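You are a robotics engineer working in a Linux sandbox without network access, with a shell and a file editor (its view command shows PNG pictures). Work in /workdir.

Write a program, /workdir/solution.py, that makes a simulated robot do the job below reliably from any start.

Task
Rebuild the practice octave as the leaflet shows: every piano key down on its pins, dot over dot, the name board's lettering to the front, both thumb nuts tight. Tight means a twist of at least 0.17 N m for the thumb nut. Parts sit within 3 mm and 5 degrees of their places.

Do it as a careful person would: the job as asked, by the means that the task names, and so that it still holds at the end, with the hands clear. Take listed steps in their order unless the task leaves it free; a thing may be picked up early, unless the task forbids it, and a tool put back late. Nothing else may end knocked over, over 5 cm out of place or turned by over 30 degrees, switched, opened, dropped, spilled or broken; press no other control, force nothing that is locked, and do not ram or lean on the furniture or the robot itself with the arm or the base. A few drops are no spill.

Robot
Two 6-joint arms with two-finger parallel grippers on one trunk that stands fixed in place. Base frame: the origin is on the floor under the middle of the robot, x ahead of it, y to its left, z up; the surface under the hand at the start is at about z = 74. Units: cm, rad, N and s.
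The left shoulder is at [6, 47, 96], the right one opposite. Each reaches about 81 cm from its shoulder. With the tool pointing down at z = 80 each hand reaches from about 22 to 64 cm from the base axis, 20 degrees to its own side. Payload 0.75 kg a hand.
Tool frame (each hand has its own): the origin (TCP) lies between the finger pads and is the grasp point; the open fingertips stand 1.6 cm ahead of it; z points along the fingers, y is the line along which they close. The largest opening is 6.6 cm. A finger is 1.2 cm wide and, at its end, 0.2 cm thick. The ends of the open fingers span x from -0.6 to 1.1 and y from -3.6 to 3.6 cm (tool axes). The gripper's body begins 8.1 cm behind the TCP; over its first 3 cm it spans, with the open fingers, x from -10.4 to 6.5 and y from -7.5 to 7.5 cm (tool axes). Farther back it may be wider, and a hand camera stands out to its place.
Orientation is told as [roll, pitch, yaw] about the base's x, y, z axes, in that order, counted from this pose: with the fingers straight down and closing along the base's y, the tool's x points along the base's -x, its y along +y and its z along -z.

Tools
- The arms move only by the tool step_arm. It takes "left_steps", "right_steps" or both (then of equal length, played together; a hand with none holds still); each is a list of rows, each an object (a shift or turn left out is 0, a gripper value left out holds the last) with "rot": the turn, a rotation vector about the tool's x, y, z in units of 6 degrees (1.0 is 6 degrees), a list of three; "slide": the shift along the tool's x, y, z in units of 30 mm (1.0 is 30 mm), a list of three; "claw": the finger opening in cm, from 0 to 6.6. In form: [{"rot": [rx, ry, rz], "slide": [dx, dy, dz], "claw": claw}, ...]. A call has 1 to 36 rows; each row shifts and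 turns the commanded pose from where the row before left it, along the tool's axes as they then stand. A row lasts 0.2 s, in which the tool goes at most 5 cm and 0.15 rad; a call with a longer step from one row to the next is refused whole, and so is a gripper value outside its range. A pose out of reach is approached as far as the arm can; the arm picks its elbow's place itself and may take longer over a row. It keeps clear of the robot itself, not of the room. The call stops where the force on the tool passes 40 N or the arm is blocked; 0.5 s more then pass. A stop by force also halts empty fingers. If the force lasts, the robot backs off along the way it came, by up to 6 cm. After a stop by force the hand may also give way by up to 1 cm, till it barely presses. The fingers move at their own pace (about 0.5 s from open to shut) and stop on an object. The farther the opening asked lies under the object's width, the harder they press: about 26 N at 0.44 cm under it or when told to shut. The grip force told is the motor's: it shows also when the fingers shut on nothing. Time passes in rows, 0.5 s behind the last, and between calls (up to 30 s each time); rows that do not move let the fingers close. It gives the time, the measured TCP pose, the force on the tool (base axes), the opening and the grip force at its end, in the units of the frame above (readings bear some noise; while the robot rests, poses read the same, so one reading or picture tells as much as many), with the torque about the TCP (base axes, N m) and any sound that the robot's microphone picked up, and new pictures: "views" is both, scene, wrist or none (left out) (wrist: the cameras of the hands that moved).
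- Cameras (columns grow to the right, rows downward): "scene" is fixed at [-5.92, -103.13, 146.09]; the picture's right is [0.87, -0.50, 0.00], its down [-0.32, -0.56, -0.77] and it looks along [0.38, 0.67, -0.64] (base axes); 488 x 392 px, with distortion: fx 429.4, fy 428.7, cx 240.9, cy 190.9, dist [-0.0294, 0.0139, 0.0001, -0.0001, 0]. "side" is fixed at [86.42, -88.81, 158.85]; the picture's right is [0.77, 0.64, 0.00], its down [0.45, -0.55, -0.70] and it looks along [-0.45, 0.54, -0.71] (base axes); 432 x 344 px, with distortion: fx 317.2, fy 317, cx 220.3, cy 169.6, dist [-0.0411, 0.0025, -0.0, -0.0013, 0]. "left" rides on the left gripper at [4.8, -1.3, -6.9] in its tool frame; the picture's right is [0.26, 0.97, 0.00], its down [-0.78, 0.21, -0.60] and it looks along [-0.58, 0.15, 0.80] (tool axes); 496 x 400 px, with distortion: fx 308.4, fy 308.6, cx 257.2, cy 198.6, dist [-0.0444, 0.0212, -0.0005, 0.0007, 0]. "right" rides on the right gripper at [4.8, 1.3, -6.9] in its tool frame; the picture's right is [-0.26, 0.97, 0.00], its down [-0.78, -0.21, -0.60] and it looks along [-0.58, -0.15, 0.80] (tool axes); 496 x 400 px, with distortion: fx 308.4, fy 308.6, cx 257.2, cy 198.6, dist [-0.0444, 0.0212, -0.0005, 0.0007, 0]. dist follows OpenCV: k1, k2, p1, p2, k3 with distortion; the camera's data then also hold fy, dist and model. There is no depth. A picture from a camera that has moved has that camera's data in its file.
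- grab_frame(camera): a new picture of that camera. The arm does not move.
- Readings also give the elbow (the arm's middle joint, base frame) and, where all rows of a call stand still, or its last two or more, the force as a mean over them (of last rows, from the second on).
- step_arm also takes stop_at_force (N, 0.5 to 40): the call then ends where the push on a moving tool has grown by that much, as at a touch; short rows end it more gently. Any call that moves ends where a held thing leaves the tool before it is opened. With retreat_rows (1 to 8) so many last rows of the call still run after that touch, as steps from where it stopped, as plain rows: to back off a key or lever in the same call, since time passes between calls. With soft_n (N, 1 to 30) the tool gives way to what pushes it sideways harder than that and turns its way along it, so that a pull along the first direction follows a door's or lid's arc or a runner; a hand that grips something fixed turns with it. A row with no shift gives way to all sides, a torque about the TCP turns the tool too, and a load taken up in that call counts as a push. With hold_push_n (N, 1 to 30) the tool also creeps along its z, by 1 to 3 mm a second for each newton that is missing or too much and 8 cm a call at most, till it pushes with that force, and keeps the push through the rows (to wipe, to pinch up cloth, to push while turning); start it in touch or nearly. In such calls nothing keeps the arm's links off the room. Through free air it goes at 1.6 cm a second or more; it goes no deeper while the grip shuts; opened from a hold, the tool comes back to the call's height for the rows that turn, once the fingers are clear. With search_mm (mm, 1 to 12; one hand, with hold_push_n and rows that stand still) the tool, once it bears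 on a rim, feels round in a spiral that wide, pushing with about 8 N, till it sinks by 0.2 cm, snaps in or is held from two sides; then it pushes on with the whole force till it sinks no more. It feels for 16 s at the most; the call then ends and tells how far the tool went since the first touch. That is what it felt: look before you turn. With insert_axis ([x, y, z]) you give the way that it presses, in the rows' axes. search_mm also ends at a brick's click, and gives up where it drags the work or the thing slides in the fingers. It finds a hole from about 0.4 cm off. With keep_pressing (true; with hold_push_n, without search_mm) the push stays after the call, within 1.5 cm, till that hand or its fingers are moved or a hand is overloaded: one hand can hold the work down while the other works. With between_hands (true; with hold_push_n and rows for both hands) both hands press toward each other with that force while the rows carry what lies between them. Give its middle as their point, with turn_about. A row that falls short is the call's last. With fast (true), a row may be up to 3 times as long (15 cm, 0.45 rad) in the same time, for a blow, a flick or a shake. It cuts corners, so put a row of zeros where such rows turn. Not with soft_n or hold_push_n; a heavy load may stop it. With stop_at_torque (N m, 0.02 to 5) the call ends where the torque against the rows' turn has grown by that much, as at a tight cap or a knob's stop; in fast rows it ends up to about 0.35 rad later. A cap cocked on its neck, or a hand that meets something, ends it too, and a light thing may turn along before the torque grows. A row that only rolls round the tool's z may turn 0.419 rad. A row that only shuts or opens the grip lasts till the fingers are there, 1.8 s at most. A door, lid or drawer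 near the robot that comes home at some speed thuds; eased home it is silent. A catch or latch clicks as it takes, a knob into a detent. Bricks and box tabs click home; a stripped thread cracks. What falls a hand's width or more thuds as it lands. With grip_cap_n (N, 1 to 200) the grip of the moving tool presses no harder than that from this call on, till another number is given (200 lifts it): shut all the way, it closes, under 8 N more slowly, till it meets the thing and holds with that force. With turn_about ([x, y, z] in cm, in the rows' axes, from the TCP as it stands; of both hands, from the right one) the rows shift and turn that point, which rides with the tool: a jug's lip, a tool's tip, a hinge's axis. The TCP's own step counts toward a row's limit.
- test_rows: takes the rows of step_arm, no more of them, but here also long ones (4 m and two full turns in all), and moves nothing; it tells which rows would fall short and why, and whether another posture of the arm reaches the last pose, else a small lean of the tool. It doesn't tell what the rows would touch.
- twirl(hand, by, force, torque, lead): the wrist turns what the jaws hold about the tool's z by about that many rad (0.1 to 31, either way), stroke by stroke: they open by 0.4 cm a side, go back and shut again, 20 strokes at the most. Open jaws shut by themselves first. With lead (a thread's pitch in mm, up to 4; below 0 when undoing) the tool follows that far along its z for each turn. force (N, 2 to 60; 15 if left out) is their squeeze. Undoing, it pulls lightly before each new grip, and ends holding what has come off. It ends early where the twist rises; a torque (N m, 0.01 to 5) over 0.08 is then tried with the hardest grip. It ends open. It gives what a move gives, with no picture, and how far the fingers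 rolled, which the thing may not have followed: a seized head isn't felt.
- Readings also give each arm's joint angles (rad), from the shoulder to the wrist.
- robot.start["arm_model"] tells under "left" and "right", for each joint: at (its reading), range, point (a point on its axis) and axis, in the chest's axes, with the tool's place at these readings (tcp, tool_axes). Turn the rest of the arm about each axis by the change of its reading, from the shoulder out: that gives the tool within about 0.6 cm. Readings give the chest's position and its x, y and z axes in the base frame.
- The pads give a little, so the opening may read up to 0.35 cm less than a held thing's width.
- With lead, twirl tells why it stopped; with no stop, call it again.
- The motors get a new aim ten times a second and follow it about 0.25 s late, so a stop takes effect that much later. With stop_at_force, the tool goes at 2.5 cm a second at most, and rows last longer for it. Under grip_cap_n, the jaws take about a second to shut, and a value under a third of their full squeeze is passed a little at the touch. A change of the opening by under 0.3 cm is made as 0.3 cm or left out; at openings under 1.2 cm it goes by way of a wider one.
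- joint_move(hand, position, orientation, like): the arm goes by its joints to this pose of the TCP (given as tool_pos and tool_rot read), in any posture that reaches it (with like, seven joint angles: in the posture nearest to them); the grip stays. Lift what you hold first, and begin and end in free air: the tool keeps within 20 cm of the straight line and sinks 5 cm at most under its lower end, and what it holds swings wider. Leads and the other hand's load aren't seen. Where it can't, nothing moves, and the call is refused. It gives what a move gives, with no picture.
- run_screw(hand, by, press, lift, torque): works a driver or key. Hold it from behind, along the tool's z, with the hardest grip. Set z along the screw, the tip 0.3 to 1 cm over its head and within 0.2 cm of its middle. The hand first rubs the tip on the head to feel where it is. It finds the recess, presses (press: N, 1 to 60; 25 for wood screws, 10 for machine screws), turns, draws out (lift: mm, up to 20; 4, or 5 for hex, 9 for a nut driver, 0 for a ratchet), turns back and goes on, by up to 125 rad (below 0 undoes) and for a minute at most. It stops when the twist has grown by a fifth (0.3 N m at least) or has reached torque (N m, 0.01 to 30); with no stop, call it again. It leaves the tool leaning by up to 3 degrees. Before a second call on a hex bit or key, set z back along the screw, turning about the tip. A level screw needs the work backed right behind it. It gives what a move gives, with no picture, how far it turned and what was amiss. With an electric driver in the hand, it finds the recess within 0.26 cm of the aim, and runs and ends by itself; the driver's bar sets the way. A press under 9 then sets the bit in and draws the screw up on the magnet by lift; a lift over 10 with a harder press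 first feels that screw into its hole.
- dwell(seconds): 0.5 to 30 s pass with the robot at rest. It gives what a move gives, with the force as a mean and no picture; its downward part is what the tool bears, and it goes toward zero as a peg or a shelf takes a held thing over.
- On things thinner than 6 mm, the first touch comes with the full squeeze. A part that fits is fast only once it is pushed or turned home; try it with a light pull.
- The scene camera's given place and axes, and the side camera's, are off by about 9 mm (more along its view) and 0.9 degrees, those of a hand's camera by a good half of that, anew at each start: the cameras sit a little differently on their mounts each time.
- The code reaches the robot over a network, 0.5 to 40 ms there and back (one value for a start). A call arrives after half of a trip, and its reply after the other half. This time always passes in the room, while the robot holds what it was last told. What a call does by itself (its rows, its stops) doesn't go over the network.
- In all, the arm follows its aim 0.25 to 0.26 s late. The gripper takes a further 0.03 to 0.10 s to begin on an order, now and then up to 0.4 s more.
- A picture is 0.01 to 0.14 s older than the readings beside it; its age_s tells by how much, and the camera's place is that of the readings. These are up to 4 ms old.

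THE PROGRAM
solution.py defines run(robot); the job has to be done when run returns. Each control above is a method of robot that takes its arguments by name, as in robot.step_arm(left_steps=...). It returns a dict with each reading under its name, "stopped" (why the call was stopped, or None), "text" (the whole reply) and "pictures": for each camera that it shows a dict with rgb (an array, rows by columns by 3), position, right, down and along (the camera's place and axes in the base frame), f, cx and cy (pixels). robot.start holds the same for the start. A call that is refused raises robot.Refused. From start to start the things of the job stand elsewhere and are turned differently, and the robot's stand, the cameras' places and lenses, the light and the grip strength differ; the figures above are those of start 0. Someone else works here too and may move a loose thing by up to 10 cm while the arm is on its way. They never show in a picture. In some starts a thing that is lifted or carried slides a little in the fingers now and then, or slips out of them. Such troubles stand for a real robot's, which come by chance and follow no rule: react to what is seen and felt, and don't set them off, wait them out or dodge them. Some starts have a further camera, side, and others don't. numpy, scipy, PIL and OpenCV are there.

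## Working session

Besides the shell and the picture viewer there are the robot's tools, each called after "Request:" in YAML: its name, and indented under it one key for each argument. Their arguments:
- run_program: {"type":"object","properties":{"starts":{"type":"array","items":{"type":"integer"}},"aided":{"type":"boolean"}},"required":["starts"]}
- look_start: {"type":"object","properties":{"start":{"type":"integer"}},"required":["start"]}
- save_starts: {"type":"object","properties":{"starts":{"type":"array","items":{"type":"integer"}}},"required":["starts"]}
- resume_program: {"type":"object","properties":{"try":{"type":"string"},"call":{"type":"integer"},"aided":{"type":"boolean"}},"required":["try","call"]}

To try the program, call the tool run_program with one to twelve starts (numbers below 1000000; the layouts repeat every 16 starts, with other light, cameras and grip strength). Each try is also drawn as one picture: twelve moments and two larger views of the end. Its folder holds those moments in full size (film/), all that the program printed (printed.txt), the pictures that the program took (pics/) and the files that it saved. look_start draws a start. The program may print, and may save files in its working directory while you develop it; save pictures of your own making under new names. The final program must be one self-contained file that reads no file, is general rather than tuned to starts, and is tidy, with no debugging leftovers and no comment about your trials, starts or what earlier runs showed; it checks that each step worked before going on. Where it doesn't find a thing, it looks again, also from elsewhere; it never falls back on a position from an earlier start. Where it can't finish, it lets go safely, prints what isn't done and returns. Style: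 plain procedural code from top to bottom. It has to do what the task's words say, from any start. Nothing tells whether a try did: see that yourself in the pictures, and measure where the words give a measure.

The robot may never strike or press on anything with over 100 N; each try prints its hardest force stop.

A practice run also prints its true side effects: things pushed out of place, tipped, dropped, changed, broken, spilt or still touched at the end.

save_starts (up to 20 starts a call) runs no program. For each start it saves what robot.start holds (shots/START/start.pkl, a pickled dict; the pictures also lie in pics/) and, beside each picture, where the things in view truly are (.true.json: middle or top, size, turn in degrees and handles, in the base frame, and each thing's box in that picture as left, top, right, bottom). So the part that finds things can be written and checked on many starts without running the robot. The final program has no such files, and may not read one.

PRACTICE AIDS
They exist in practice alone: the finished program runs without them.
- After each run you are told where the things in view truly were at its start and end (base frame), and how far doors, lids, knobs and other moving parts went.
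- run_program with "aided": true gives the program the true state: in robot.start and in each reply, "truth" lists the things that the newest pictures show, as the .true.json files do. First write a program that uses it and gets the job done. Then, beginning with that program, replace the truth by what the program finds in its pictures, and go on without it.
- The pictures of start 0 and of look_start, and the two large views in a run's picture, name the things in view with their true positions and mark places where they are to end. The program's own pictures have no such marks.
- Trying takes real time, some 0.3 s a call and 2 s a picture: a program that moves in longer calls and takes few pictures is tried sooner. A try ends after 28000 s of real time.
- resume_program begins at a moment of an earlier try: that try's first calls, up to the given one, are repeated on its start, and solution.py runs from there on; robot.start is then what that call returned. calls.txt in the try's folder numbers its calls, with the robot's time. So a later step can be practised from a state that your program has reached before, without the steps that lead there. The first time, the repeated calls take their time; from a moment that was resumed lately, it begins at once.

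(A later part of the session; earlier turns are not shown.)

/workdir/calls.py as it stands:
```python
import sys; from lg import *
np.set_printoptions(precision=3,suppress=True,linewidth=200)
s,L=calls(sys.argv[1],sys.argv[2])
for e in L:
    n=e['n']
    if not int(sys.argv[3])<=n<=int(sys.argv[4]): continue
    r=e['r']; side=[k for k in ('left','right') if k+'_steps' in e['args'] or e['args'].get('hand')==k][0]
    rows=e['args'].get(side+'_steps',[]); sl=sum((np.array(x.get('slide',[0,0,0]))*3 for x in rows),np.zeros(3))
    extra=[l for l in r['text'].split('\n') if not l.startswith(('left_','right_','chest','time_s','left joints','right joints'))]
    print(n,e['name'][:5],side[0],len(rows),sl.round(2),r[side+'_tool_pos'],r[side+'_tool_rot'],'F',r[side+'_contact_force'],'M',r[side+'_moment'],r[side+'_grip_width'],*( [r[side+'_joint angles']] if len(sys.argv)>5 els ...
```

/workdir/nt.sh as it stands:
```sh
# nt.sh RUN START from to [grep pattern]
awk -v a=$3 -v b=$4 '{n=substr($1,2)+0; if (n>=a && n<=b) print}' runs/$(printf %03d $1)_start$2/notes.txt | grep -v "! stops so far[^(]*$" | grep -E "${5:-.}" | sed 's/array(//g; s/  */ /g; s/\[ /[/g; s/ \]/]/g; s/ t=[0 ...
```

Request:
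run_program:
  starts: [72,73,74,75,76,77,78,79]
  aided: true

```text
start 72: the program ran to its end; ended at 2737 s after 1285 calls; force stops 0; side effects: none; picture: runs/022_start72/film.png
truly, at the start (base frame, cm): red dot piano key middle [40.0, -36.8, 74.9], turned -91.0 degrees; orange dot piano key middle [39.3, 16.1, 74.9], turned -88.0 degrees; yellow dot piano key middle [39.0, -47.5, 74.9], turned -91.0 degrees; green dot piano key middle [34.9, 3.0, 74.9], turned -92.0 degrees; teal dot piano key middle [35.7, 27.3, 74.9], turned -89.0 degrees; blue dot piano key middle [34.7, -61.7, 74.9], turned -105.0 degrees; purple dot piano key middle [38.0, 11.8, 74.9], turned -90.0 degrees; pink dot piano key middle [42.2, -42.0, 74.9], turned -87.0 degrees; black piano key middle [36.9, 21.8, 75.5], turned -88.0 degrees; black piano key middle [39.0, 7.4, 75.5], turned -87.0 degrees; black piano key middle [37.2, -32.1, 75.5], turned -94.0 degrees; black piano key middle [36.1, -52.3, 75.5], turned -85.0 degrees; black piano key middle [41.0, 34.4, 75.5], turned -77.0 degrees; cheek block middle [63.1, -5.9, 76.2], turned -109.0 degrees; cheek block middle [63.6, -28.3, 76.2], turned 30.0 degrees; front strip middle [54.7, 15.3, 75.1], turned -91.0 degrees
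truly, at the end (base frame, cm): red dot piano key middle [38.1, -8.6, 77.8], turned -91.0 degrees; orange dot piano key middle [38.0, -10.9, 77.8], turned -91.0 degrees; yellow dot piano key middle [38.0, -13.3, 77.8], turned -91.0 degrees; green dot piano key middle [38.1, -15.6, 77.8], turned -91.0 degrees; teal dot piano key middle [38.0, -18.0, 77.8], turned -91.0 degrees; blue dot piano key middle [37.9, -20.3, 77.8], turned -91.0 degrees; purple dot piano key middle [37.9, -22.7, 77.8], turned -91.0 degrees; pink dot piano key middle [37.8, -25.0, 77.8], turned -91.0 degrees; black piano key middle [40.2, -12.3, 78.4], turned -91.0 degrees; black piano key middle [40.4, -16.5, 78.4], turned -91.0 degrees; black piano key middle [40.2, -19.2, 78.4], turned -91.0 degrees; black piano key middle [40.2, -21.9, 78.4], turned -91.0 degrees; black piano key middle [40.4, -9.5, 78.4], turned -91.0 degrees; cheek block middle [31.1, -5.9, 77.9], turned -91.0 degrees; cheek block middle [30.7, -27.4, 77.9], turned -91.0 degrees; front strip middle [24.1, -16.6, 76.8], turned -91.0 degrees
Setback: the yellow key slipped out of the hand.
Setback: the black key slipped out of the hand.
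Setback: the name board slipped out of the hand.
Setback: the thumb nut slipped out of the hand.
Setback: the thumb nut is not in sight.
Setback: the thumb nut is not in sight.
Setback: the thumb nut is not in sight.
Setback: the thumb nut is not in sight.
Setback: the thumb nut is not in sight.
Setback: the thumb nut is not in sight.
Setback: the hand met something.
Not done: thumb nut.

start 73: the program ran to its end; ended at 1642 s after 766 calls; force stops 0; side effects: none; picture: runs/022_start73/film.png
truly, at the start (base frame, cm): red dot piano key middle [34.1, -35.3, 74.9], turned -90.0 degrees; orange dot piano key middle [35.2, 16.5, 74.9], turned -90.0 degrees; yellow dot piano key middle [38.0, -47.0, 74.9], turned -90.0 degrees; green dot piano key middle [41.9, 0.2, 74.9], turned -88.0 degrees; teal dot piano key middle [39.5, 27.8, 74.9], turned -94.0 degrees; blue dot piano key middle [35.1, -56.1, 74.9], turned -88.0 degrees; purple dot piano key middle [36.2, 10.4, 74.9], turned -90.0 degrees; pink dot piano key middle [39.7, -42.4, 74.9], turned -89.0 degrees; black piano key middle [39.4, 21.9, 75.5], turned -82.0 degrees; black piano key middle [36.5, 6.5, 75.5], turned -91.0 degrees; black piano key middle [37.9, -31.3, 75.5], turned -86.0 degrees; black piano key middle [41.8, -51.8, 75.5], turned -91.0 degrees; black piano key middle [35.4, 32.7, 75.5], turned -86.0 degrees; cheek block middle [64.0, -4.7, 76.2], turned 157.0 degrees; cheek block middle [61.7, -25.0, 76.2], turned -66.0 degrees; front strip middle [56.5, 19.2, 75.1], turned -90.0 degrees
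truly, at the end (base frame, cm): red dot piano key middle [37.2, -7.7, 77.8], turned -90.0 degrees; orange dot piano key middle [37.2, -10.1, 77.8], turned -90.0 degrees; yellow dot piano key middle [37.3, -12.4, 77.8], turned -90.0 degrees; green dot piano key middle [37.3, -14.8, 77.8], turned -90.0 degrees; teal dot piano key middle [37.3, -17.1, 77.8], turned -90.0 degrees; blue dot piano key middle [37.2, -19.5, 77.8], turned -90.0 degrees; purple dot piano key middle [37.1, -21.8, 77.8], turned -90.0 degrees; pink dot piano key middle [37.2, -24.2, 77.8], turned -90.0 degrees; black piano key middle [39.5, -11.5, 78.4], turned -90.0 degrees; black piano key middle [39.6, -15.7, 78.4], turned -90.0 degrees; black piano key middle [39.5, -18.4, 78.4], turned -90.0 degrees; black piano key middle [39.5, -21.0, 78.4], turned -90.0 degrees; black piano key middle [39.5, -8.7, 78.4], turned -91.0 degrees; cheek block middle [30.2, -5.2, 77.9], turned -90.0 degrees; cheek block middle [30.1, -26.7, 77.9], turned -90.0 degrees; front strip middle [23.4, -15.8, 76.8], turned -90.0 degrees
The octave is rebuilt and both thumb nuts are tight.

start 74: the program ran to its end; ended at 3643 s after 1437 calls; force stops 0; side effects: none; picture: runs/022_start74/film.png
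truly, at the start (base frame, cm): red dot piano key middle [34.1, -35.5, 74.9], turned -92.0 degrees; orange dot piano key middle [38.3, 17.6, 74.9], turned -88.0 degrees; yellow dot piano key middle [36.5, -45.8, 74.9], turned -90.0 degrees; green dot piano key middle [35.8, 0.8, 74.9], turned -89.0 degrees; teal dot piano key middle [38.5, 27.3, 74.9], turned -91.0 degrees; blue dot piano key middle [34.2, -61.0, 74.9], turned -91.0 degrees; purple dot piano key middle [34.6, 12.1, 74.9], turned -89.0 degrees; pink dot piano key middle [36.1, -41.5, 74.9], turned -89.0 degrees; black piano key middle [41.0, 22.1, 75.5], turned -92.0 degrees; black piano key middle [34.9, 6.8, 75.5], turned -81.0 degrees; black piano key middle [31.8, -31.1, 75.5], turned -90.0 degrees; black piano key middle [32.8, -53.9, 75.5], turned -79.0 degrees; black piano key middle [47.2, 35.7, 75.5], turned -104.0 degrees; cheek block middle [69.1, 8.9, 76.2], turned 56.0 degrees; cheek block middle [60.5, -7.5, 76.2], turned 39.0 degrees; front strip middle [55.0, 17.5, 75.1], turned -95.0 degrees
truly, at the end (base frame, cm): red dot piano key middle [38.2, -8.7, 77.8], turned -90.0 degrees; orange dot piano key middle [38.1, -11.0, 77.8], turned -90.0 degrees; yellow dot piano key middle [38.2, -13.3, 77.8], turned -90.0 degrees; green dot piano key middle [38.3, -15.7, 77.8], turned -90.0 degrees; teal dot piano key middle [38.3, -18.1, 77.8], turned -90.0 degrees; blue dot piano key middle [38.2, -20.4, 77.8], turned -90.0 degrees; purple dot piano key middle [38.2, -22.7, 77.8], turned -90.0 degrees; pink dot piano key middle [38.2, -25.1, 77.8], turned -90.0 degrees; black piano key middle [40.5, -12.4, 78.4], turned -90.0 degrees; black piano key middle [40.6, -16.5, 78.4], turned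 -90.0 degrees; black piano key middle [40.5, -19.2, 78.4], turned -90.0 degrees; black piano key middle [40.6, -21.9, 78.4], turned -90.0 degrees; black piano key middle [40.6, -9.6, 78.4], turned -90.0 degrees; cheek block middle [31.2, -6.2, 77.9], turned -90.0 degrees; cheek block middle [31.3, -27.6, 77.9], turned -90.0 degrees; front strip middle [24.4, -17.0, 76.8], turned -90.0 degrees
Setback: the front strip has slid in the hand.
Setback: the thumb nut slipped out of the hand.
Setback: the thumb nut does not get tight.
Setback: the thumb nut does not get tight.
Setback: the thumb nut does not get tight.
Setback: the thumb nut does not get tight.
Setback: the thumb nut does not get tight.
Not done: thumb nut.

start 75: the program ran to its end; ended at 1584 s after 754 calls; force stops 0; side effects: none; picture: runs/022_start75/film.png
truly, at the start (base frame, cm): red dot piano key middle [39.0, -41.7, 74.9], turned -89.0 degrees; orange dot piano key middle [37.8, 13.5, 74.9], turned -92.0 degrees; yellow dot piano key middle [36.2, -52.4, 74.9], turned -94.0 degrees; green dot piano key middle [38.5, -3.2, 74.9], turned -96.0 degrees; teal dot piano key middle [42.7, 21.4, 74.9], turned 87.0 degrees; blue dot piano key middle [36.3, -64.4, 74.9], turned -96.0 degrees; purple dot piano key middle [35.3, 6.7, 74.9], turned -90.0 degrees; pink dot piano key middle [39.3, -46.1, 74.9], turned -91.0 degrees; black piano key middle [39.4, 17.2, 75.5], turned -90.0 degrees; black piano key middle [37.4, 3.1, 75.5], turned -90.0 degrees; black piano key middle [49.2, -36.2, 75.5], turned -92.0 degrees; black piano key middle [33.4, -58.3, 75.5], turned -97.0 degrees; black piano key middle [38.0, 27.8, 75.5], turned -90.0 degrees; cheek block middle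 [58.3, -8.3, 76.2], turned -171.0 degrees; cheek block middle [62.4, -30.8, 76.2], turned -100.0 degrees; front strip middle [42.3, 33.9, 75.1], turned -174.0 degrees
truly, at the end (base frame, cm): red dot piano key middle [39.4, -11.8, 77.8], turned -90.0 degrees; orange dot piano key middle [39.3, -14.2, 77.8], turned -89.0 degrees; yellow dot piano key middle [39.4, -16.5, 77.8], turned -90.0 degrees; green dot piano key middle [39.5, -18.9, 77.8], turned -90.0 degrees; teal dot piano key middle [39.5, -21.2, 77.8], turned -90.0 degrees; blue dot piano key middle [39.4, -23.5, 77.8], turned -90.0 degrees; purple dot piano key middle [39.4, -25.9, 77.8], turned -90.0 degrees; pink dot piano key middle [39.5, -28.3, 77.8], turned -90.0 degrees; black piano key middle [41.8, -15.6, 78.4], turned -89.0 degrees; black piano key middle [41.8, -19.7, 78.4], turned -90.0 degrees; black piano key middle [41.8, -22.4, 78.4], turned -90.0 degrees; black piano key middle [41.8, -25.1, 78.4], turned -90.0 degrees; black piano key middle [41.7, -12.8, 78.4], turned -90.0 degrees; cheek block middle [32.4, -9.4, 77.9], turned -90.0 degrees; cheek block middle [32.4, -30.9, 77.9], turned -90.0 degrees; front strip middle [25.7, -20.1, 76.8], turned 90.0 degrees
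The octave is rebuilt and both thumb nuts are tight.

start 76: the program did not end by itself; ended at 688 s after 364 calls; force stops 0; side effects: octave sharp2 is still touched; picture: runs/022_start76/film.png
truly, at the start (base frame, cm): red dot piano key middle [34.2, -26.9, 74.9], turned -90.0 degrees; orange dot piano key middle [31.0, 27.0, 74.9], turned -95.0 degrees; yellow dot piano key middle [32.6, -37.9, 74.9], turned -86.0 degrees; green dot piano key middle [33.9, 11.5, 74.9], turned -94.0 degrees; teal dot piano key middle [31.0, 38.5, 74.9], turned -87.0 degrees; blue dot piano key middle [32.8, -48.1, 74.9], turned -87.0 degrees; purple dot piano key middle [34.2, 22.0, 74.9], turned -90.0 degrees; pink dot piano key middle [34.3, -32.0, 74.9], turned -89.0 degrees; black piano key middle [38.1, 33.3, 75.5], turned -88.0 degrees; black piano key middle [33.6, 17.0, 75.5], turned -84.0 degrees; black piano key middle [42.9, -20.2, 75.5], turned -89.0 degrees; black piano key middle [34.4, -42.8, 75.5], turned -94.0 degrees; black piano key middle [39.0, 48.3, 75.5], turned 102.0 degrees; cheek block middle [55.3, -1.1, 76.2], turned 4.0 degrees; cheek block middle [73.5, -37.4, 76.2], turned 72.0 degrees; front strip middle [50.7, 13.6, 75.1], turned 91.0 degrees
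truly, at the end (base frame, cm): red dot piano key middle [35.7, 3.7, 77.8], turned -89.0 degrees; orange dot piano key middle [35.7, 1.3, 77.8], turned -89.0 degrees; yellow dot piano key middle [35.7, -1.1, 77.8], turned -89.0 degrees; green dot piano key middle [35.6, -3.4, 77.8], turned -89.0 degrees; teal dot piano key middle [35.7, -5.7, 77.8], turned -89.0 degrees; blue dot piano key middle [35.8, -8.1, 77.8], turned -89.0 degrees; purple dot piano key middle [35.8, -10.5, 77.8], turned -89.0 degrees; pink dot piano key middle [35.9, -12.8, 77.8], turned -89.0 degrees; black piano key middle [38.0, -0.1, 78.4], turned -89.0 degrees; black piano key middle [38.1, -4.2, 79.5], turned -89.0 degrees; black piano key middle [42.9, -20.2, 75.5], turned -89.0 degrees; black piano key middle [34.4, -42.8, 75.5], turned -94.0 degrees; black piano key middle [37.9, 2.8, 78.4], turned -89.0 degrees; cheek block middle [55.3, -1.1, 76.2], turned 4.0 degrees; cheek block middle [73.5, -37.4, 76.2], turned 72.0 degrees; front strip middle [53.7, 38.7, 75.1], turned 150.0 degrees

start 77: the program ran to its end; ended at 2429 s after 1208 calls; force stops 1, the hardest at 40 N; side effects: none; picture: runs/022_start77/film.png
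truly, at the start (base frame, cm): red dot piano key middle [39.8, -26.6, 74.9], turned -92.0 degrees; orange dot piano key middle [40.3, 27.4, 74.9], turned -89.0 degrees; yellow dot piano key middle [42.7, -37.4, 74.9], turned -89.0 degrees; green dot piano key middle [40.4, 11.3, 74.9], turned -89.0 degrees; teal dot piano key middle [39.8, 37.4, 74.9], turned -86.0 degrees; blue dot piano key middle [48.1, -50.0, 74.9], turned -92.0 degrees; purple dot piano key middle [43.8, 21.6, 74.9], turned -87.0 degrees; pink dot piano key middle [41.3, -32.1, 74.9], turned -95.0 degrees; black piano key middle [45.1, 31.6, 75.5], turned -91.0 degrees; black piano key middle [46.6, 16.9, 75.5], turned -90.0 degrees; black piano key middle [51.3, -20.7, 75.5], turned -94.0 degrees; black piano key middle [41.9, -43.4, 75.5], turned 82.0 degrees; black piano key middle [44.5, 44.1, 75.5], turned -103.0 degrees; cheek block middle [71.0, 15.1, 76.2], turned -166.0 degrees; cheek block middle [68.3, -6.9, 76.2], turned -65.0 degrees; front strip middle [60.7, 22.4, 75.1], turned -89.0 degrees
truly, at the end (base frame, cm): red dot piano key middle [41.9, 5.0, 77.8], turned -90.0 degrees; orange dot piano key middle [41.9, 2.7, 77.8], turned -90.0 degrees; yellow dot piano key middle [41.8, 0.3, 77.8], turned -90.0 degrees; green dot piano key middle [42.0, -2.0, 77.8], turned -90.0 degrees; teal dot piano key middle [42.0, -4.4, 77.8], turned -90.0 degrees; blue dot piano key middle [41.9, -6.8, 77.8], turned -90.0 degrees; purple dot piano key middle [41.9, -9.1, 77.8], turned -90.0 degrees; pink dot piano key middle [41.9, -11.4, 77.8], turned -90.0 degrees; black piano key middle [44.2, 1.2, 78.4], turned -90.0 degrees; black piano key middle [44.2, -2.9, 78.4], turned -90.0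 degrees; black piano key middle [44.3, -5.6, 78.4], turned -90.0 degrees; black piano key middle [44.2, -8.3, 78.4], turned -90.0 degrees; black piano key middle [44.1, 4.0, 78.4], turned -90.0 degrees; cheek block middle [34.8, 7.5, 77.9], turned -90.0 degrees; cheek block middle [34.9, -14.0, 77.9], turned -90.0 degrees; front strip middle [28.1, -3.2, 76.8], turned 90.0 degrees
Setback: the hand met something.
Setback: the front strip has slid in the hand.
Setback: the front strip has slid in the hand.
Setback: the front strip has slid in the hand.
Setback: the hand met something.
Setback: the hand met something.
Setback: the rail is not where it was.
Setback: the thumb nut is not on its stud.
Setback: the thumb nut is not in sight.
Setback: the thumb nut is not in sight.
Setback: the thumb nut is not in sight.
Setback: the thumb nut is not in sight.
Setback: the thumb nut is not in sight.
Setback: the thumb nut is not in sight.
Not done: thumb nut, thumb nut.

start 78: the program ran to its end; ended at 1800 s after 859 calls; force stops 0; side effects: none; picture: runs/022_start78/film.png
truly, at the start (base frame, cm): red dot piano key middle [38.5, -35.9, 74.9], turned -91.0 degrees; orange dot piano key middle [42.2, 17.5, 74.9], turned -90.0 degrees; yellow dot piano key middle [39.1, -47.6, 74.9], turned -86.0 degrees; green dot piano key middle [34.3, 1.1, 74.9], turned -88.0 degrees; teal dot piano key middle [40.2, 27.3, 74.9], turned -97.0 degrees; blue dot piano key middle [39.7, -59.6, 74.9], turned -74.0 degrees; purple dot piano key middle [42.0, 12.0, 74.9], turned 91.0 degrees; pink dot piano key middle [39.9, -41.7, 74.9], turned -85.0 degrees; black piano key middle [39.8, 21.7, 75.5], turned -92.0 degrees; black piano key middle [38.3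, 7.5, 75.5], turned -93.0 degrees; black piano key middle [34.3, -29.3, 75.5], turned -90.0 degrees; black piano key middle [38.7, -52.2, 75.5], turned -88.0 degrees; black piano key middle [46.1, 37.3, 75.5], turned 99.0 degrees; cheek block middle [62.4, -4.8, 76.2], turned 98.0 degrees; cheek block middle [78.6, -42.4, 76.2], turned 169.0 degrees; front strip middle [68.6, 12.4, 75.1], turned -89.0 degrees
truly, at the end (base frame, cm): red dot piano key middle [37.5, -7.7, 77.8], turned -91.0 degrees; orange dot piano key middle [37.3, -10.1, 77.8], turned -91.0 degrees; yellow dot piano key middle [37.4, -12.4, 77.8], turned -91.0 degrees; green dot piano key middle [37.3, -14.8, 77.8], turned -91.0 degrees; teal dot piano key middle [37.4, -17.1, 77.8], turned -91.0 degrees; blue dot piano key middle [37.2, -19.5, 77.8], turned -91.0 degrees; purple dot piano key middle [37.2, -21.8, 77.8], turned -91.0 degrees; pink dot piano key middle [37.2, -24.2, 77.8], turned -91.0 degrees; black piano key middle [39.6, -11.5, 78.4], turned -92.0 degrees; black piano key middle [39.7, -15.7, 78.4], turned -91.0 degrees; black piano key middle [39.6, -18.4, 78.4], turned -91.0 degrees; black piano key middle [39.6, -21.0, 78.4], turned -91.0 degrees; black piano key middle [39.7, -8.7, 78.4], turned -91.0 degrees; cheek block middle [30.4, -5.1, 77.9], turned -91.0 degrees; cheek block middle [30.2, -26.6, 77.9], turned -91.0 degrees; front strip middle [23.6, -15.7, 76.8], turned -91.0 degrees
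The octave is rebuilt and both thumb nuts are tight.

start 79: the program ran to its end; ended at 1326 s after 418 calls; force stops 0; side effects: none; picture: runs/022_start79/film.png
truly, at the start (base frame, cm): red dot piano key middle [33.8, -37.2, 74.9], turned -90.0 degrees; orange dot piano key middle [34.0, 15.8, 74.9], turned -89.0 degrees; yellow dot piano key middle [32.9, -46.2, 74.9], turned -94.0 degrees; green dot piano key middle [29.8, 2.5, 74.9], turned -94.0 degrees; teal dot piano key middle [33.0, 27.5, 74.9], turned -90.0 degrees; blue dot piano key middle [31.6, -58.4, 74.9], turned -90.0 degrees; purple dot piano key middle [31.7, 10.1, 74.9], turned -90.0 degrees; pink dot piano key middle [32.4, -41.3, 74.9], turned -89.0 degrees; black piano key middle [35.5, 22.2, 75.5], turned 89.0 degrees; black piano key middle [34.4, 6.8, 75.5], turned -90.0 degrees; black piano key middle [42.1, -30.6, 75.5], turned -92.0 degrees; black piano key middle [29.7, -52.5, 75.5], turned -88.0 degrees; black piano key middle [31.0, 36.0, 75.5], turned -62.0 degrees; cheek block middle [58.2, -24.7, 76.2], turned -5.0 degrees; cheek block middle [63.4, -37.4, 76.2], turned 177.0 degrees; front strip middle [56.6, 11.0, 75.1], turned -82.0 degrees
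truly, at the end (base frame, cm): red dot piano key middle [26.4, -38.5, 74.9], turned -91.0 degrees; orange dot piano key middle [34.0, 15.8, 74.9], turned -89.0 degrees; yellow dot piano key middle [32.9, -46.2, 74.9], turned -94.0 degrees; green dot piano key middle [29.8, 2.5, 74.9], turned -94.0 degrees; teal dot piano key middle [33.0, 27.5, 74.9], turned -90.0 degrees; blue dot piano key middle [31.6, -58.4, 74.9], turned -90.0 degrees; purple dot piano key middle [31.7, 10.1, 74.9], turned -90.0 degrees; pink dot piano key middle [32.4, -41.3, 74.9], turned -89.0 degrees; black piano key middle [35.5, 22.2, 75.5], turned 89.0 degrees; black piano key middle [34.4, 6.8, 75.5], turned -90.0 degrees; black piano key middle [42.1, -30.6, 75.5], turned -92.0 degrees; black piano key middle [29.7, -52.5, 75.5], turned -88.0 degrees; black piano key middle [31.0, 36.0, 75.5], turned -62.0 degrees; cheek block middle [58.2, -24.7, 76.2], turned -5.0 degrees; cheek block middle [63.4, -37.4, 76.2], turned 177.0 degrees; front strip middle [56.6, 11.0, 75.1], turned -82.0 degrees
Setback: the red key is not where it was.
Setback: the red key is not in sight.
Setback: the red key is not in sight.
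Setback: the red key is not in sight.
Setback: the red key is not in sight.
Setback: the red key is not in sight.
Setback: the red key is not in sight.
Setback: the red key is not in sight.
Not done: red key, orange key, yellow key, green key, teal key, blue key, purple key, pink key, black key, black key, black key, black key, black key, cheek block, cheek block, front strip, name board, rail, thumb nut, thumb nut.
```

```bash
cd /workdir; ls runs/022_start76 | head -30 | tr '\n' ' '; echo; tail -n 5 runs/022_start76/printed.txt; tail -n 6 runs/022_start76/notes.txt | cut -c1-200; tail -n 3 runs/022_start76/calls.txt; grep -h cpu runs/022_*/notes.txt; free -m; dmesg 2>/dev/null | tail -n 5
```

```text
calls.txt film film.png log.pk looks.pk notes.txt pics printed.txt solution.py state_0.pkl state_118.pkl state_143.pkl state_166.pkl state_181.pkl state_205.pkl state_228.pkl state_244.pkl state_268.pkl state_300.pkl state_321.pkl state_342.pkl state_37.pkl state_69.pkl state_94.pkl 
[351 t=665] inspect 0.56 0.53 141.0 0.39 83.0 [-0.003 -0.009 -0.048 -0.003 -0.006 -0.002] [-0.117  0.022 -0.03   0.001 -0.001 -0.001]
[353 t=670] inspect 0.44 0.42 112.0 0.56 761.0 [ 0.032  0.01  -0.048 -0.003 -0.004 -0.002] [-0.107 -0.021  0.187 -0.002 -0.001  0.004]
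[357 t=677] inspect 0.44 0.43 118.0 0.56 766.0 [-0.012  0.003  0.037 -0.001 -0.     0.002] [-0.111 -0.014  0.176 -0.001  0.     0.003]
[361 t=684] hover [-0.002 -0.004  3.521  0.     0.     0.002] -1.8
[362 t=686] down [-0.017  0.024  2.194  0.004  0.003  0.003] [-6.3, 11.8, -2.0]
[363 t=687] down [ 0.062 -0.018  1.036  0.001 -0.001 -0.   ] [1.8, -3.4, -0.6]
362 685.5 s step_arm
363 687.2 s step_arm
364 687.9 s step_arm
[1285 t=2737] cpu 396.89
[766 t=1642] cpu 157.26
[1437 t=3643] cpu 284.87
[754 t=1584] cpu 161.69
[1208 t=2429] cpu 388.13
[859 t=1800] cpu 152.27
[418 t=1326] cpu 558.33
               total        used        free      shared  buff/cache   available
Mem:            3984         319        3726          13         124        3664
Swap:              0           0           0
```

```bash
cd /workdir && for s in 72 74 77 79; do echo "=== $s"; W=130 ./nt.sh 22 $s 0 9999 "SETB|sought|absent|! " | grep -v "torque" | head -n 24; done
```

```text
=== 72
[55] frame sought [np.float64(0.7073262567720467), np.float64(0.7070846241103979)] [0.014 0.33 0. 0. -0. -0.01]
[128] ! stopped in row 4 (right hand): the held thing left the tool; the commanded pose is now the measured one
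[128] SETBACK the yellow key slipped out of the hand
[139] sought yellow key True 0.73 [39.103 -47.744 74.004 0. -0.001 -0.029]
[436] ! stopped in row 5 (right hand): the held thing left the tool; the commanded pose is now the measured one
[436] SETBACK the black key slipped out of the hand
[447] sought black key True 0.6 [37.266 -32.221 74.003 0.005 0. -0.1]
[607] ! stopped in row 6 (right hand): the held thing left the tool; the commanded pose is now the measured one
[607] SETBACK the name board slipped out of the hand
[619] sought name board True 0.48 [35.9 2.007 74.399 -0.058 2.177 -2.22]
[659] sought name board True 0.52 [35.989 3.015 73.986 -0.007 0.005 -0.007]
[954] SETBACK the thumb nut slipped out of the hand
[955] ! stopped in row 3 (right hand): the held thing left the tool; the commanded pose is now the measured one
[965] sought thumb nut True 0.04 [46.001 -22.523 78.907 -0.247 0.359 -1.532]
[990] sought thumb nut False 0.04 [46.188 -22.629 78.494 0.111 0.115 1.555]
[1001] sought thumb nut True 0.04 [46.026 -22.42 79.019 0.158 0.178 1.562]
[1001] SETBACK the thumb nut is not in sight
[1011] sought thumb nut True 0.04 [46.219 -22.257 78.924 -0.179 0.158 -1.561]
[1036] sought thumb nut False 0.05 [48.01 -26.761 76.974 -0.772 -1.64 1.736]
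[1047] sought thumb nut True 0.04 [45.942 -21.117 78.917 -0.239 0.333 -1.548]
[1047] SETBACK the thumb nut is not in sight
[1057] sought thumb nut True 0.04 [47.149 -23.228 79.239 -1.233 -1.2 1.188]
[1082] sought thumb nut False 0.08 [47.163 -22.583 78.71 -1.222 -1.18 1.185]
[1093] sought thumb nut True 0.04 [46.002 -22.29 78.73 0.329 0.263 1.474]
=== 74
[55] frame sought [np.float64(0.6905463782740238), np.float64(0.6906458762640896)] [-0.086 0.201 -0. 0. -0. -0.008]
[532] SETBACK the front strip has slid in the hand
[750] ! stopped in row 5 (right hand): the held thing left the tool; the commanded pose is now the measured one
[750] SETBACK the thumb nut slipped out of the hand
[761] sought thumb nut True 0.45 [55.139 -41.533 75.203 -1.614 -0.439 0.418]
[786] sought thumb nut True 0.59 [54.49 -42.723 73.821 -0.12 0.004 -3.045]
[926] SETBACK the thumb nut does not get tight
[1046] SETBACK the thumb nut does not get tight
[1173] SETBACK the thumb nut does not get tight
[1301] SETBACK the thumb nut does not get tight
[1435] SETBACK the thumb nut does not get tight
=== 77
[69] frame sought [np.float64(0.6868631045915462), np.float64(0.6868672804000352)] [-0.042 0.011 -0. 0. -0. -0.005]
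[85] frame sought [np.float64(0.6893941892160408), np.float64(0.6894486171978458)] [0.047 -0.071 -0. -0. -0. 0.001]
[501] SETBACK the hand met something
[557] SETBACK the front strip has slid in the hand
[627] SETBACK the front strip has slid in the hand
[696] SETBACK the front strip has slid in the hand
[804] SETBACK the hand met something
[811] SETBACK the hand met something
[819] ! stopped in row 3 (right hand): the force on the tool passed its limit at 40 N (the readings are from after the stop); the 
[829] sought rail True 0.36 [68.155 -30.538 73.665 0.035 -0.022 -1.579]
[831] SETBACK the rail is not where it was
[842] sought rail True 0.67 [67.841 -40.933 74.05 0.012 0. 1.563]
[930] SETBACK the thumb nut is not on its stud
[941] sought thumb nut True 0.05 [48.366 -5.059 79.245 -1.327 1.347 -1.132]
[967] sought thumb nut False 0.04 [47.519 6.585 80.762 0.115 0.214 -0.01]
[977] sought thumb nut True 0.03 [48.462 -6.083 78.679 -0.126 0.181 -1.57]
[977] SETBACK the thumb nut is not in sight
[987] sought thumb nut True 0.03 [48.423 -6.155 78.609 -0.194 0.112 -1.557]
[1013] sought thumb nut False 0.03 [49.272 5.697 78.917 -0.014 0.149 -0.019]
[1023] sought thumb nut True 0.04 [49.478 -4.886 78.719 -0.089 0.065 -1.577]
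[1023] SETBACK the thumb nut is not in sight
[1033] sought thumb nut True 0.02 [49.225 6.811 80.631 0.087 0.068 -0.031]
[1059] sought thumb nut False 0.03 [49.43 5.614 80.738 0.008 -0.26 0.001]
[1069] sought thumb nut True 0.03 [50.019 -5.922 79.551 -1.308 -1.141 1.092]
=== 79
[64] sought green key False 0.34 [31.327 2.371 73.992 0.018 -0.005 -0.078]
[74] sought green key True 0.67 [29.642 2.466 74.015 0.006 -0. -0.077]
[91] frame sought [np.float64(0.655121696458855), np.float64(0.6553056576625103)] [0.004 -0.041 0. 0. -0. 0.006]
[95] SETBACK the red key is not where it was
[106] sought red key True 0.01 [35.858 -8.296 79.392 -0.015 -0.073 0.001]
[131] sought red key False 0.05 [23.834 -17.387 79.028 2.138 -2.137 0.101]
[142] sought red key True 0.01 [35.802 -8.203 78.59 0.097 -0.139 0.016]
[142] SETBACK the red key is not in sight
[152] sought red key True 0.02 [23.787 -22.484 75.92 0.282 -0.051 0.064]
[177] sought red key False 0.05 [22.803 -17.413 77.56 2.201 2.198 -0.117]
[188] sought red key True 0.01 [35.813 -8.271 79.298 0.094 -0.073 0.01]
[188] SETBACK the red key is not in sight
[198] sought red key True 0.01 [36.685 -8.079 79.184 0.098 -0.062 0.022]
[223] sought red key False 0.11 [32.257 -38.622 74.045 -0.02 -0.007 -0.019]
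[234] sought red key True 0.01 [35.671 -8.024 78.69 -0.03 -0.146 0.022]
[234] SETBACK the red key is not in sight
[244] sought red key True 0.01 [36.708 -8.133 79.088 0.023 -0.055 0.021]
[269] sought red key False 0.01 [34.783 -8.174 78.702 0.056 0.126 0.022]
[280] sought red key True 0.02 [35.789 -8.165 78.576 0.1 -0.137 0.019]
[280] SETBACK the red key is not in sight
[290] sought red key True 0.01 [35.674 -8.076 79.394 -0.049 -0.08 0.019]
[315] sought red key False 0.02 [32.142 -38.616 74.03 -0.013 -0.011 -0.019]
[326] sought red key True 0.01 [36.718 -8.091 79.101 0.018 -0.052 0.021]
[326] SETBACK the red key is not in sight
```

```bash
cd /workdir && W=190 ./nt.sh 22 72 895 956 | grep -v "^\[9[0-3].*turned" | tail -n 32; python calls.py 22 72 948 955 | cut -c1-220
```

```text
[897] nut [-0.038 -0.025 0.209 0.003 -0. -0.] 0.49 0.49 139.0 0.56 [0.171 -0.077 0.047 0.003 -0.001 0.002]
[906] nut [-0.029 -0.03 0.146 0.002 0. 0.] 0.52 0.51 136.0 0.56 [0.152 -0.048 0.02 0.003 -0. 0.001]
[914] nut [-0.033 -0.039 0.083 0.003 -0.005 -0.] 0.49 0.49 142.0 0.56 [0.145 -0.078 0.072 0.003 -0.001 0.001]
[917] ! stopped in row 25 (right hand): the torque grew by the amount asked; the commanded pose is now the measured one
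[931] tight [0.23, 0.21, 0.18, 0.2, 0.25, 0.08, 0.17, 0.02, -0.04, 0.0, 0.0, 0.09, 0.25, 0.28] 1.75
[934] nut [-0.02 -0.022 0.026 0.004 -0.003 0.] 0.48 0.48 135.0 0.56 [0.14 -0.044 0.056 0.003 -0. 0.001]
[940] ! stopped in row 4 (right hand): the torque grew by the amount asked; the commanded pose is now the measured one
[940] turned -2.05 [1.9, 1.5, -0.1] [-0.04, 0.16, -0.05]
[954] SETBACK the thumb nut slipped out of the hand
[954] checkpoint
[955] ! stopped in row 3 (right hand): the held thing left the tool; the commanded pose is now the measured one
948 step_ r 2 [0. 0. 0.] [46.52, -28.52, 83.22] [-0.007, -0.021, 2.152] F [1.7, -4.6, 0.1] M [0.1, -0.23, -0.06] 1.85
949 step_ r 2 [0. 0. 0.] [46.52, -28.58, 83.22] [-0.004, -0.021, 2.109] F [0.1, -6.2, -0.9] M [0.07, -0.26, 0.04] 1.82
950 step_ r 2 [0. 0. 0.] [46.52, -28.62, 83.23] [-0.002, -0.019, 2.074] F [-0.6, -7.3, -0.3] M [0.09, -0.26, 0.02] 1.78
951 step_ r 2 [0. 0. 0.] [46.54, -28.69, 83.21] [0.0, -0.021, 2.03] F [4.2, -3.9, 0.0] M [-0.16, -0.06, 0.11] 1.72
952 step_ r 2 [0. 0. 0.] [46.56, -28.71, 83.21] [0.0, -0.019, 2.006] F [2.5, -5.2, 0.7] M [-0.18, -0.23, 0.3] 1.72
953 step_ r 2 [0. 0. 0.] [46.54, -28.72, 83.21] [0.0, -0.019, 1.976] F [3.2, -4.8, 0.9] M [-0.08, -0.12, 0.43] 1.72
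954 step_ r 2 [0. 0. 0.] [46.51, -28.97, 83.2] [0.007, -0.016, 1.901] F [3.3, -6.9, 5.3] M [0.06, -0.04, -0.01] 1.09
955 step_ r 7 [ 0.8  -0.42 -7.21] [46.66, -28.88, 87.29] [-0.012, -0.021, 1.914] F [2.4, -0.4, 0.8] M [-0.01, 0.21, -0.03] 0.0 stopped in row 3 (right hand): the held thing left the tool; the commanded pose is now the me
```

View /workdir/runs/022_start72/film.png

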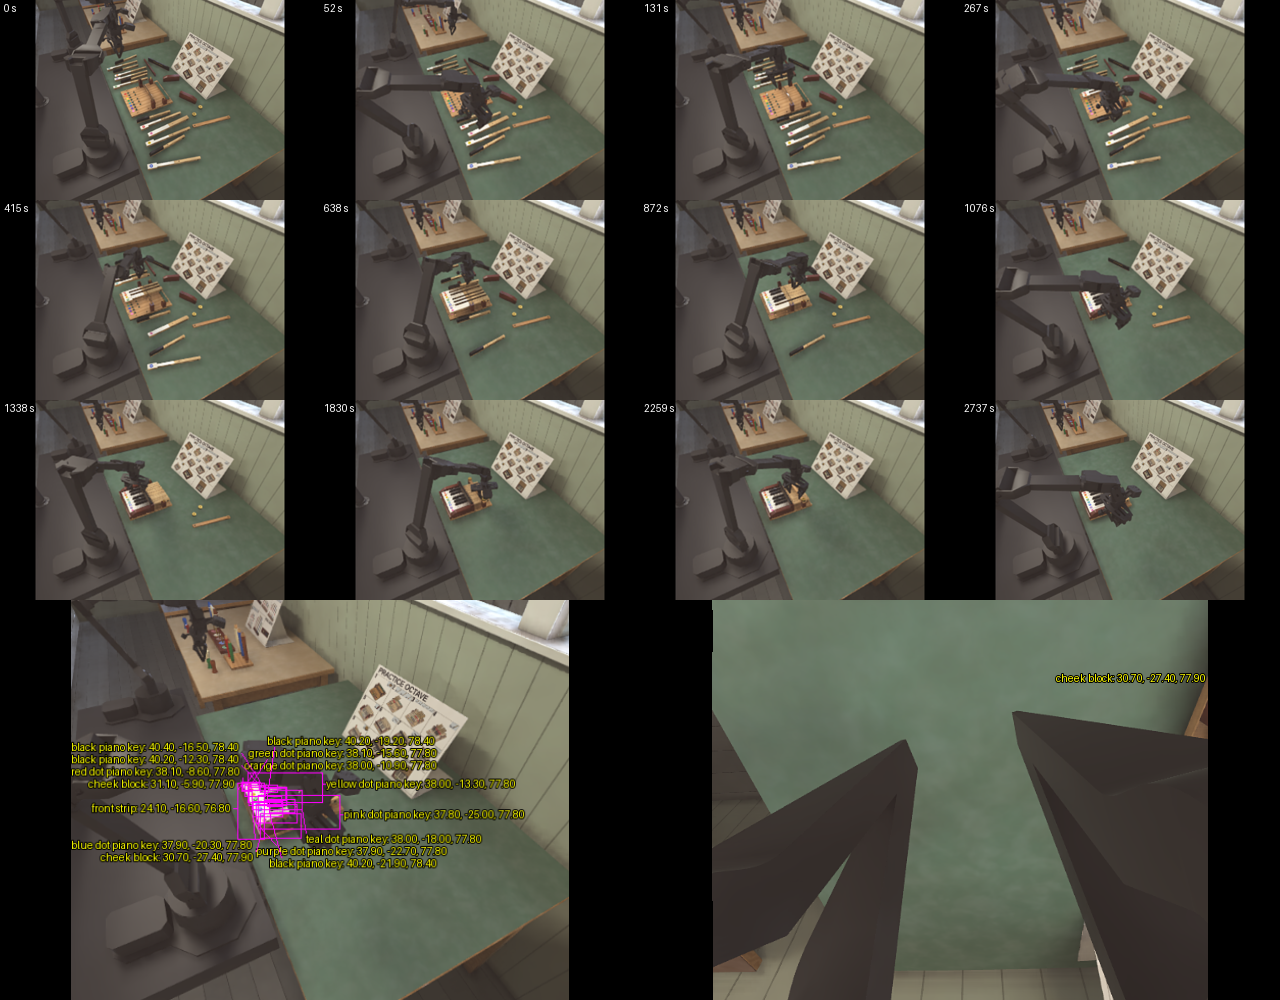

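```bash
cd /workdir && grep -h "\] tight" runs/019_*/notes.txt | cut -c1-150; for s in 72 73 74 75 77 78; do echo "== $s"; grep -h "\] tight" runs/022_start$s/notes.txt | cut -c1-150 | head -n 6; done; python calls.py 22 72 914 933 | cut -c1-150
```

```text
[749 t=1452] tight [0.22, 0.28, 0.3, 0.31, 0.35, 0.39] 2.22
[841 t=1708] tight [0.16, 0.31, 0.42, 0.43] 2.22
[687 t=1332] tight [0.17, 0.23, 0.3, 0.32, 0.31, 0.27, 0.29, 0.26, 0.17, 0.14, -0.03, 0.24, 0.23, 0.35] 1.63
[779 t=1593] tight [0.22, 0.27, 0.31, 0.32, 0.4] 2.24
[708 t=1417] tight [0.2, 0.29, 0.32, 0.35] 2.24
[789 t=1652] tight [0.37, 0.41] 2.24
== 72
[842 t=1660] tight [0.18, 0.26, 0.31, 0.35, 0.3, 0.27, 0.25, 0.27, 0.24, 0.2, 0.21, 0.03, 0.12, 0.01] 2.28
[931 t=1886] tight [0.23, 0.21, 0.18, 0.2, 0.25, 0.08, 0.17, 0.02, -0.04, 0.0, 0.0, 0.09, 0.25, 0.28] 1.75
== 73
[662 t=1352] tight [0.32, 0.36] 2.21
[752 t=1609] tight [0.18, 0.31, 0.29, 0.4, 0.27, 0.37] 2.24
== 74
[723 t=1444] tight [0.2, 0.32, 0.38] 2.22
== 75
[658 t=1312] tight [0.19, 0.29, 0.36, 0.39] 2.22
[740 t=1552] tight [0.2, 0.19, 0.28, 0.39, 0.31, 0.41] 2.22
== 77
== 78
[760 t=1530] tight [0.26, 0.33, 0.31, 0.27, 0.29, 0.25, 0.22, 0.22, 0.06, 0.13, 0.06, 0.08, 0.17, 0.17] 2.21
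[845 t=1766] tight [0.31, 0.26, 0.29, 0.32, 0.27, 0.3, 0.1, 0.13, 0.01, 0.09, 0.04, 0.14, 0.12, 0.18] 1.99
914 step_ r 1 [0. 0. 0.] [45.94, -27.8, 83.01] [-0.014, -0.031, 2.655] F [-3.3, -2.0, -0.1] M [0.09, -0.1, -0.06] 3.63
915 step_ r 4 [ 0.02 -0.01 -0.01] [46.02, -27.8, 83.01] [-0.017, -0.03, 2.662] F [1.7, 1.1, 0.3] M [-0.02, 0.11, -0.02] 3.63
916 step_ r 1 [0. 0. 0.] [46.02, -27.84, 83.01] [-0.016, -0.03, 2.663] F [0.7, -0.3, -0.3] M [-0.1, 0.0, 0.05] 2.31
917 step_ r 35 [0.04 0.05 0.07] [45.76, -27.7, 82.95] [0.005, 0.037, -0.653] F [-1.1, -0.2, 1.1] M [0.18, -0.16, -0.06] 2.24 stopped in row 25 (right 
918 step_ r 2 [0. 0. 0.] [45.76, -27.7, 82.94] [0.006, 0.035, -0.663] F [0.1, 0.0, 1.6] M [0.06, 0.09, 0.23] 2.24
919 step_ r 2 [0. 0. 0.] [45.74, -27.68, 82.94] [0.003, 0.035, -0.703] F [-1.3, 0.4, 1.8] M [0.1, 0.03, 0.21] 2.24
920 step_ r 2 [0. 0. 0.] [45.73, -27.66, 82.94] [0.002, 0.037, -0.742] F [0.4, 1.2, 1.7] M [0.04, 0.1, 0.18] 2.28
921 step_ r 2 [0. 0. 0.] [45.69, -27.62, 82.96] [0.0, 0.037, -0.785] F [0.6, 0.5, 2.7] M [0.04, 0.06, 0.2] 2.28
922 step_ r 2 [0. 0. 0.] [45.67, -27.59, 82.96] [-0.002, 0.036, -0.821] F [-3.3, -0.2, 1.8] M [0.07, -0.11, 0.25] 2.28
923 step_ r 2 [0. 0. 0.] [45.62, -27.48, 82.95] [-0.004, 0.037, -0.874] F [0.3, 2.7, 2.6] M [0.03, -0.05, 0.08] 2.24
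924 step_ r 2 [0. 0. 0.] [45.61, -27.45, 82.95] [-0.004, 0.039, -0.904] F [-2.7, 1.0, 1.5] M [0.01, -0.05, 0.17] 2.24
925 step_ r 2 [0. 0. 0.] [45.5, -27.26, 82.98] [-0.005, 0.044, -0.955] F [-4.2, 1.9, 0.6] M [0.0, -0.1, 0.02] 2.05
926 step_ r 2 [0. 0. 0.] [45.44, -27.11, 82.97] [-0.007, 0.044, -0.997] F [-3.9, 2.7, 0.4] M [0.16, 0.0, -0.04] 1.91
927 step_ r 2 [0. 0. 0.] [45.41, -27.04, 82.94] [-0.009, 0.042, -1.035] F [-3.2, 4.1, -0.8] M [0.09, 0.06, 0.0] 1.85
928 step_ r 2 [0. 0. 0.] [45.41, -27.0, 82.94] [-0.011, 0.042, -1.07] F [-5.4, 3.4, -0.4] M [0.12, 0.1, 0.0] 1.82
929 step_ r 2 [0. 0. 0.] [45.39, -26.93, 82.96] [-0.01, 0.046, -1.103] F [-6.9, 4.3, -0.1] M [0.11, -0.23, 0.09] 1.75
930 step_ r 2 [0. 0. 0.] [45.38, -26.91, 82.97] [-0.012, 0.043, -1.137] F [-3.1, 4.5, 0.2] M [0.11, 0.19, 0.25] 1.75
931 step_ r 2 [0. 0. 0.] [45.39, -26.88, 82.96] [-0.012, 0.043, -1.169] F [-1.0, 6.4, 0.5] M [0.07, 0.24, 0.28] 1.75
932 step_ r 1 [0. 0. 0.] [45.76, -27.69, 82.95] [-0.014, 0.03, -1.201] F [1.3, 0.7, -0.1] M [-0.09, 0.16, 0.02] 3.14
933 step_ r 31 [-0.04  0.4  -1.23] [46.12, -27.81, 83.23] [-0.019, -0.026, 2.674] F [1.7, 0.9, -3.1] M [-0.01, 0.14, -0.08] 3.14
```

```bash
cd /workdir && W=150 ./nt.sh 22 74 745 930 | grep -v "inspect\|GUESS" | head -n 70
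```

```text
[745] sight thumb nut right 0.54 0.48 98.0 [0.06 0.018 0. 0. 0. -0.001] [0.035 0.036 0.059 0.003 0.001 -0.001]
[747] sight thumb nut right 0.47 0.43 121.0 [0.04 -0.057 0. 0. 0. -0.004] [0.031 -0.068 0.086 0. 0.001 -0.]
[749] gripped 2.21 [-0.023 -0.039 -0.091 -0.002 0.001 -0.003]
[750] ! stopped in row 5 (right hand): the held thing left the tool; the commanded pose is now the measured one
[750] SETBACK the thumb nut slipped out of the hand
[750] checkpoint
[761] sought thumb nut True 0.45 [55.139 -41.533 75.203 -1.614 -0.439 0.418]
[761] == thumb nut right 0.0 0 0 False
[763] sight thumb nut right 0.41 0.38 68.0 [-0.105 0.01 0. -0. -0. 0.039] [-0.065 -0.133 0.076 0.001 -0.001 -0.]
[765] sight thumb nut right 0.42 0.48 74.0 [0.15 0.133 -0. -0. -0. 0.02] [-0.011 0.006 -0.051 0. 0. 0.001]
[767] gripped 1.35 [0.091 0.007 -0.005 0.002 0.001 0.005]
[774] set down [0.107 -0.017 0.072 -0.003 -0.006 -0.002] -0.4
[776] checkpoint
[786] sought thumb nut True 0.59 [54.49 -42.723 73.821 -0.12 0.004 -3.045]
[786] == thumb nut right 0.0 0 0 False
[788] sight thumb nut right 0.48 0.4 93.0 [-0.062 -0.006 -0. 0. -0. 0.001] [0.003 0.109 -0.161 -0.001 -0. 0.]
[790] sight thumb nut right 0.41 0.39 121.0 [0.077 0.034 0. 0. -0. 0.007] [0.001 -0.088 0.137 -0. -0. 0.]
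[792] gripped 2.23 [-0.063 -0.042 -0.142 0. 0.003 -0.]
[799] hover [-0.082 0.01 1.312 0. -0.001 0.002] -1.7
[800] down [-0.093 0.01 0.379 -0.002 0.005 0.002] [-0.5, -0.5, -1.2]
[801] threaded [-0.07 0.008 0.408 -0.002 0.004 0.] [-1.5, -1.0, -1.2]
[802] turned 2.42 [-3.1, -1.7, -2.8] [0.12, -0.21, -0.02]
[805] nut [-0.051 -0.055 -0.431 0.007 -0.004 0.] 0.39 0.4 122.0 0.53 [0.031 -0.117 0.064 0.001 0.001 0.003]
[810] turned 2.42 [-0.5, -0.4, 0.2] [0.11, -0.07, -0.01]
[813] nut [-0.004 -0.019 -0.442 0.005 -0.001 0.] 0.39 0.35 123.0 0.51 [0.095 -0.084 0.089 -0. -0.002 0.002]
[816] turned 2.42 [-4.1, -1.9, -0.4] [0.05, -0.02, -0.01]
[819] nut [-0.03 -0.032 -0.475 0.005 -0.001 -0.] 0.35 0.33 123.0 0.53 [0.086 -0.094 0.068 0. -0.001 0.002]
[823] turned 2.42 [-1.6, -1.5, 2.2] [0.1, 0.01, 0.0]
[826] nut [-0.003 -0.013 -0.425 0.003 0. -0.] 0.38 0.36 125.0 0.53 [0.122 -0.074 0.074 0.001 -0.002 0.003]
[829] turned 2.42 [-1.1, -1.2, 0.1] [-0.06, 0.17, -0.03]
[832] nut [-0.009 -0.032 -0.435 0.005 -0. 0.] 0.36 0.34 124.0 0.53 [0.128 -0.066 0.065 0. -0.002 0.004]
[838] turned 2.42 [-5.2, -2.6, -0.1] [0.03, -0.03, -0.03]
[841] nut [-0.051 -0.052 -0.429 0.007 -0.004 -0.] 0.37 0.37 128.0 0.53 [0.122 -0.099 0.087 0. -0.001 0.004]
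[844] turned 2.42 [-0.5, -1.1, -0.4] [0.13, -0.16, -0.02]
[847] nut [-0.008 -0.011 -0.428 0.003 -0.001 -0.] 0.37 0.33 127.0 0.52 [0.145 -0.065 0.07 0.002 -0.002 0.003]
[850] turned 2.41 [-4.9, -2.5, 0.7] [0.06, -0.05, 0.0]
[853] nut [-0.025 -0.023 -0.443 0.003 -0.002 -0.] 0.37 0.36 123.0 0.53 [0.148 -0.073 0.061 0.001 -0.002 0.003]
[856] turned 2.41 [1.5, 0.0, 8.9] [-0.11, 0.44, 0.01]
[859] nut [-0.007 -0.028 -0.431 0.005 0. -0.] 0.37 0.33 126.0 0.53 [0.177 -0.038 0.071 0.002 -0.001 0.004]
[862] turned 2.41 [1.1, 0.5, 2.6] [-0.09, 0.31, -0.02]
[865] nut [-0.008 -0.016 -0.44 0.005 -0.002 0.] 0.39 0.35 125.0 0.54 [0.186 -0.029 0.074 0.002 -0.001 0.006]
[868] turned 2.41 [-0.6, 1.5, 0.7] [-0.07, 0.11, 0.01]
[871] nut [-0.016 -0.032 -0.433 0.005 -0.001 0.] 0.35 0.32 124.0 0.54 [0.189 -0.044 0.061 0.002 -0.001 0.006]
[876] turned 2.41 [0.7, 1.2, 1.3] [-0.12, 0.29, 0.01]
[879] nut [-0.016 -0.011 -0.444 0.004 -0.002 0.] 0.37 0.34 123.0 0.54 [0.211 -0.028 0.082 0.003 -0.001 0.006]
[884] turned 2.41 [-0.1, 1.3, 2.9] [-0.13, 0.08, 0.09]
[887] nut [-0. -0.014 -0.415 0.003 -0. 0.] 0.38 0.35 123.0 0.54 [0.23 -0.03 0.066 0.002 -0.003 0.007]
[891] turned 2.41 [2.0, 1.0, 1.8] [-0.03, 0.29, 0.01]
[894] nut [-0.01 -0.029 -0.424 0.004 -0.001 -0.] 0.38 0.35 127.0 0.54 [0.211 -0.017 0.077 0.003 -0.001 0.006]
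[897] turned 2.41 [0.1, 1.7, 2.2] [-0.19, 0.21, 0.05]
[900] nut [-0.035 -0.041 -0.422 0.006 -0.003 -0.] 0.38 0.38 125.0 0.54 [0.19 -0.027 0.069 0.002 -0.001 0.007]
[906] turned 2.41 [-1.4, 0.2, 0.6] [0.13, -0.17, 0.02]
[909] nut [-0.039 -0.037 -0.426 0.007 -0.003 0.] 0.37 0.37 129.0 0.54 [0.241 -0.022 0.085 0.003 -0. 0.007]
[912] turned 2.41 [1.7, 1.2, 0.9] [-0.07, 0.24, 0.03]
[915] nut [-0.03 -0.024 -0.427 0.005 -0.002 -0.] 0.37 0.36 125.0 0.54 [0.239 0.018 0.074 0.003 -0.002 0.006]
[918] turned 2.42 [-3.3, -1.3, 2.4] [0.12, 0.01, -0.01]
[921] nut [0.007 -0.007 -0.413 0.001 0.001 0.] 0.37 0.34 128.0 0.55 [0.263 0.003 0.072 0.003 -0.003 0.008]
[925] turned 2.41 [-2.0, 0.5, 0.1] [-0.05, 0.16, 0.05]
[926] SETBACK the thumb nut does not get tight
[926] checkpoint
```

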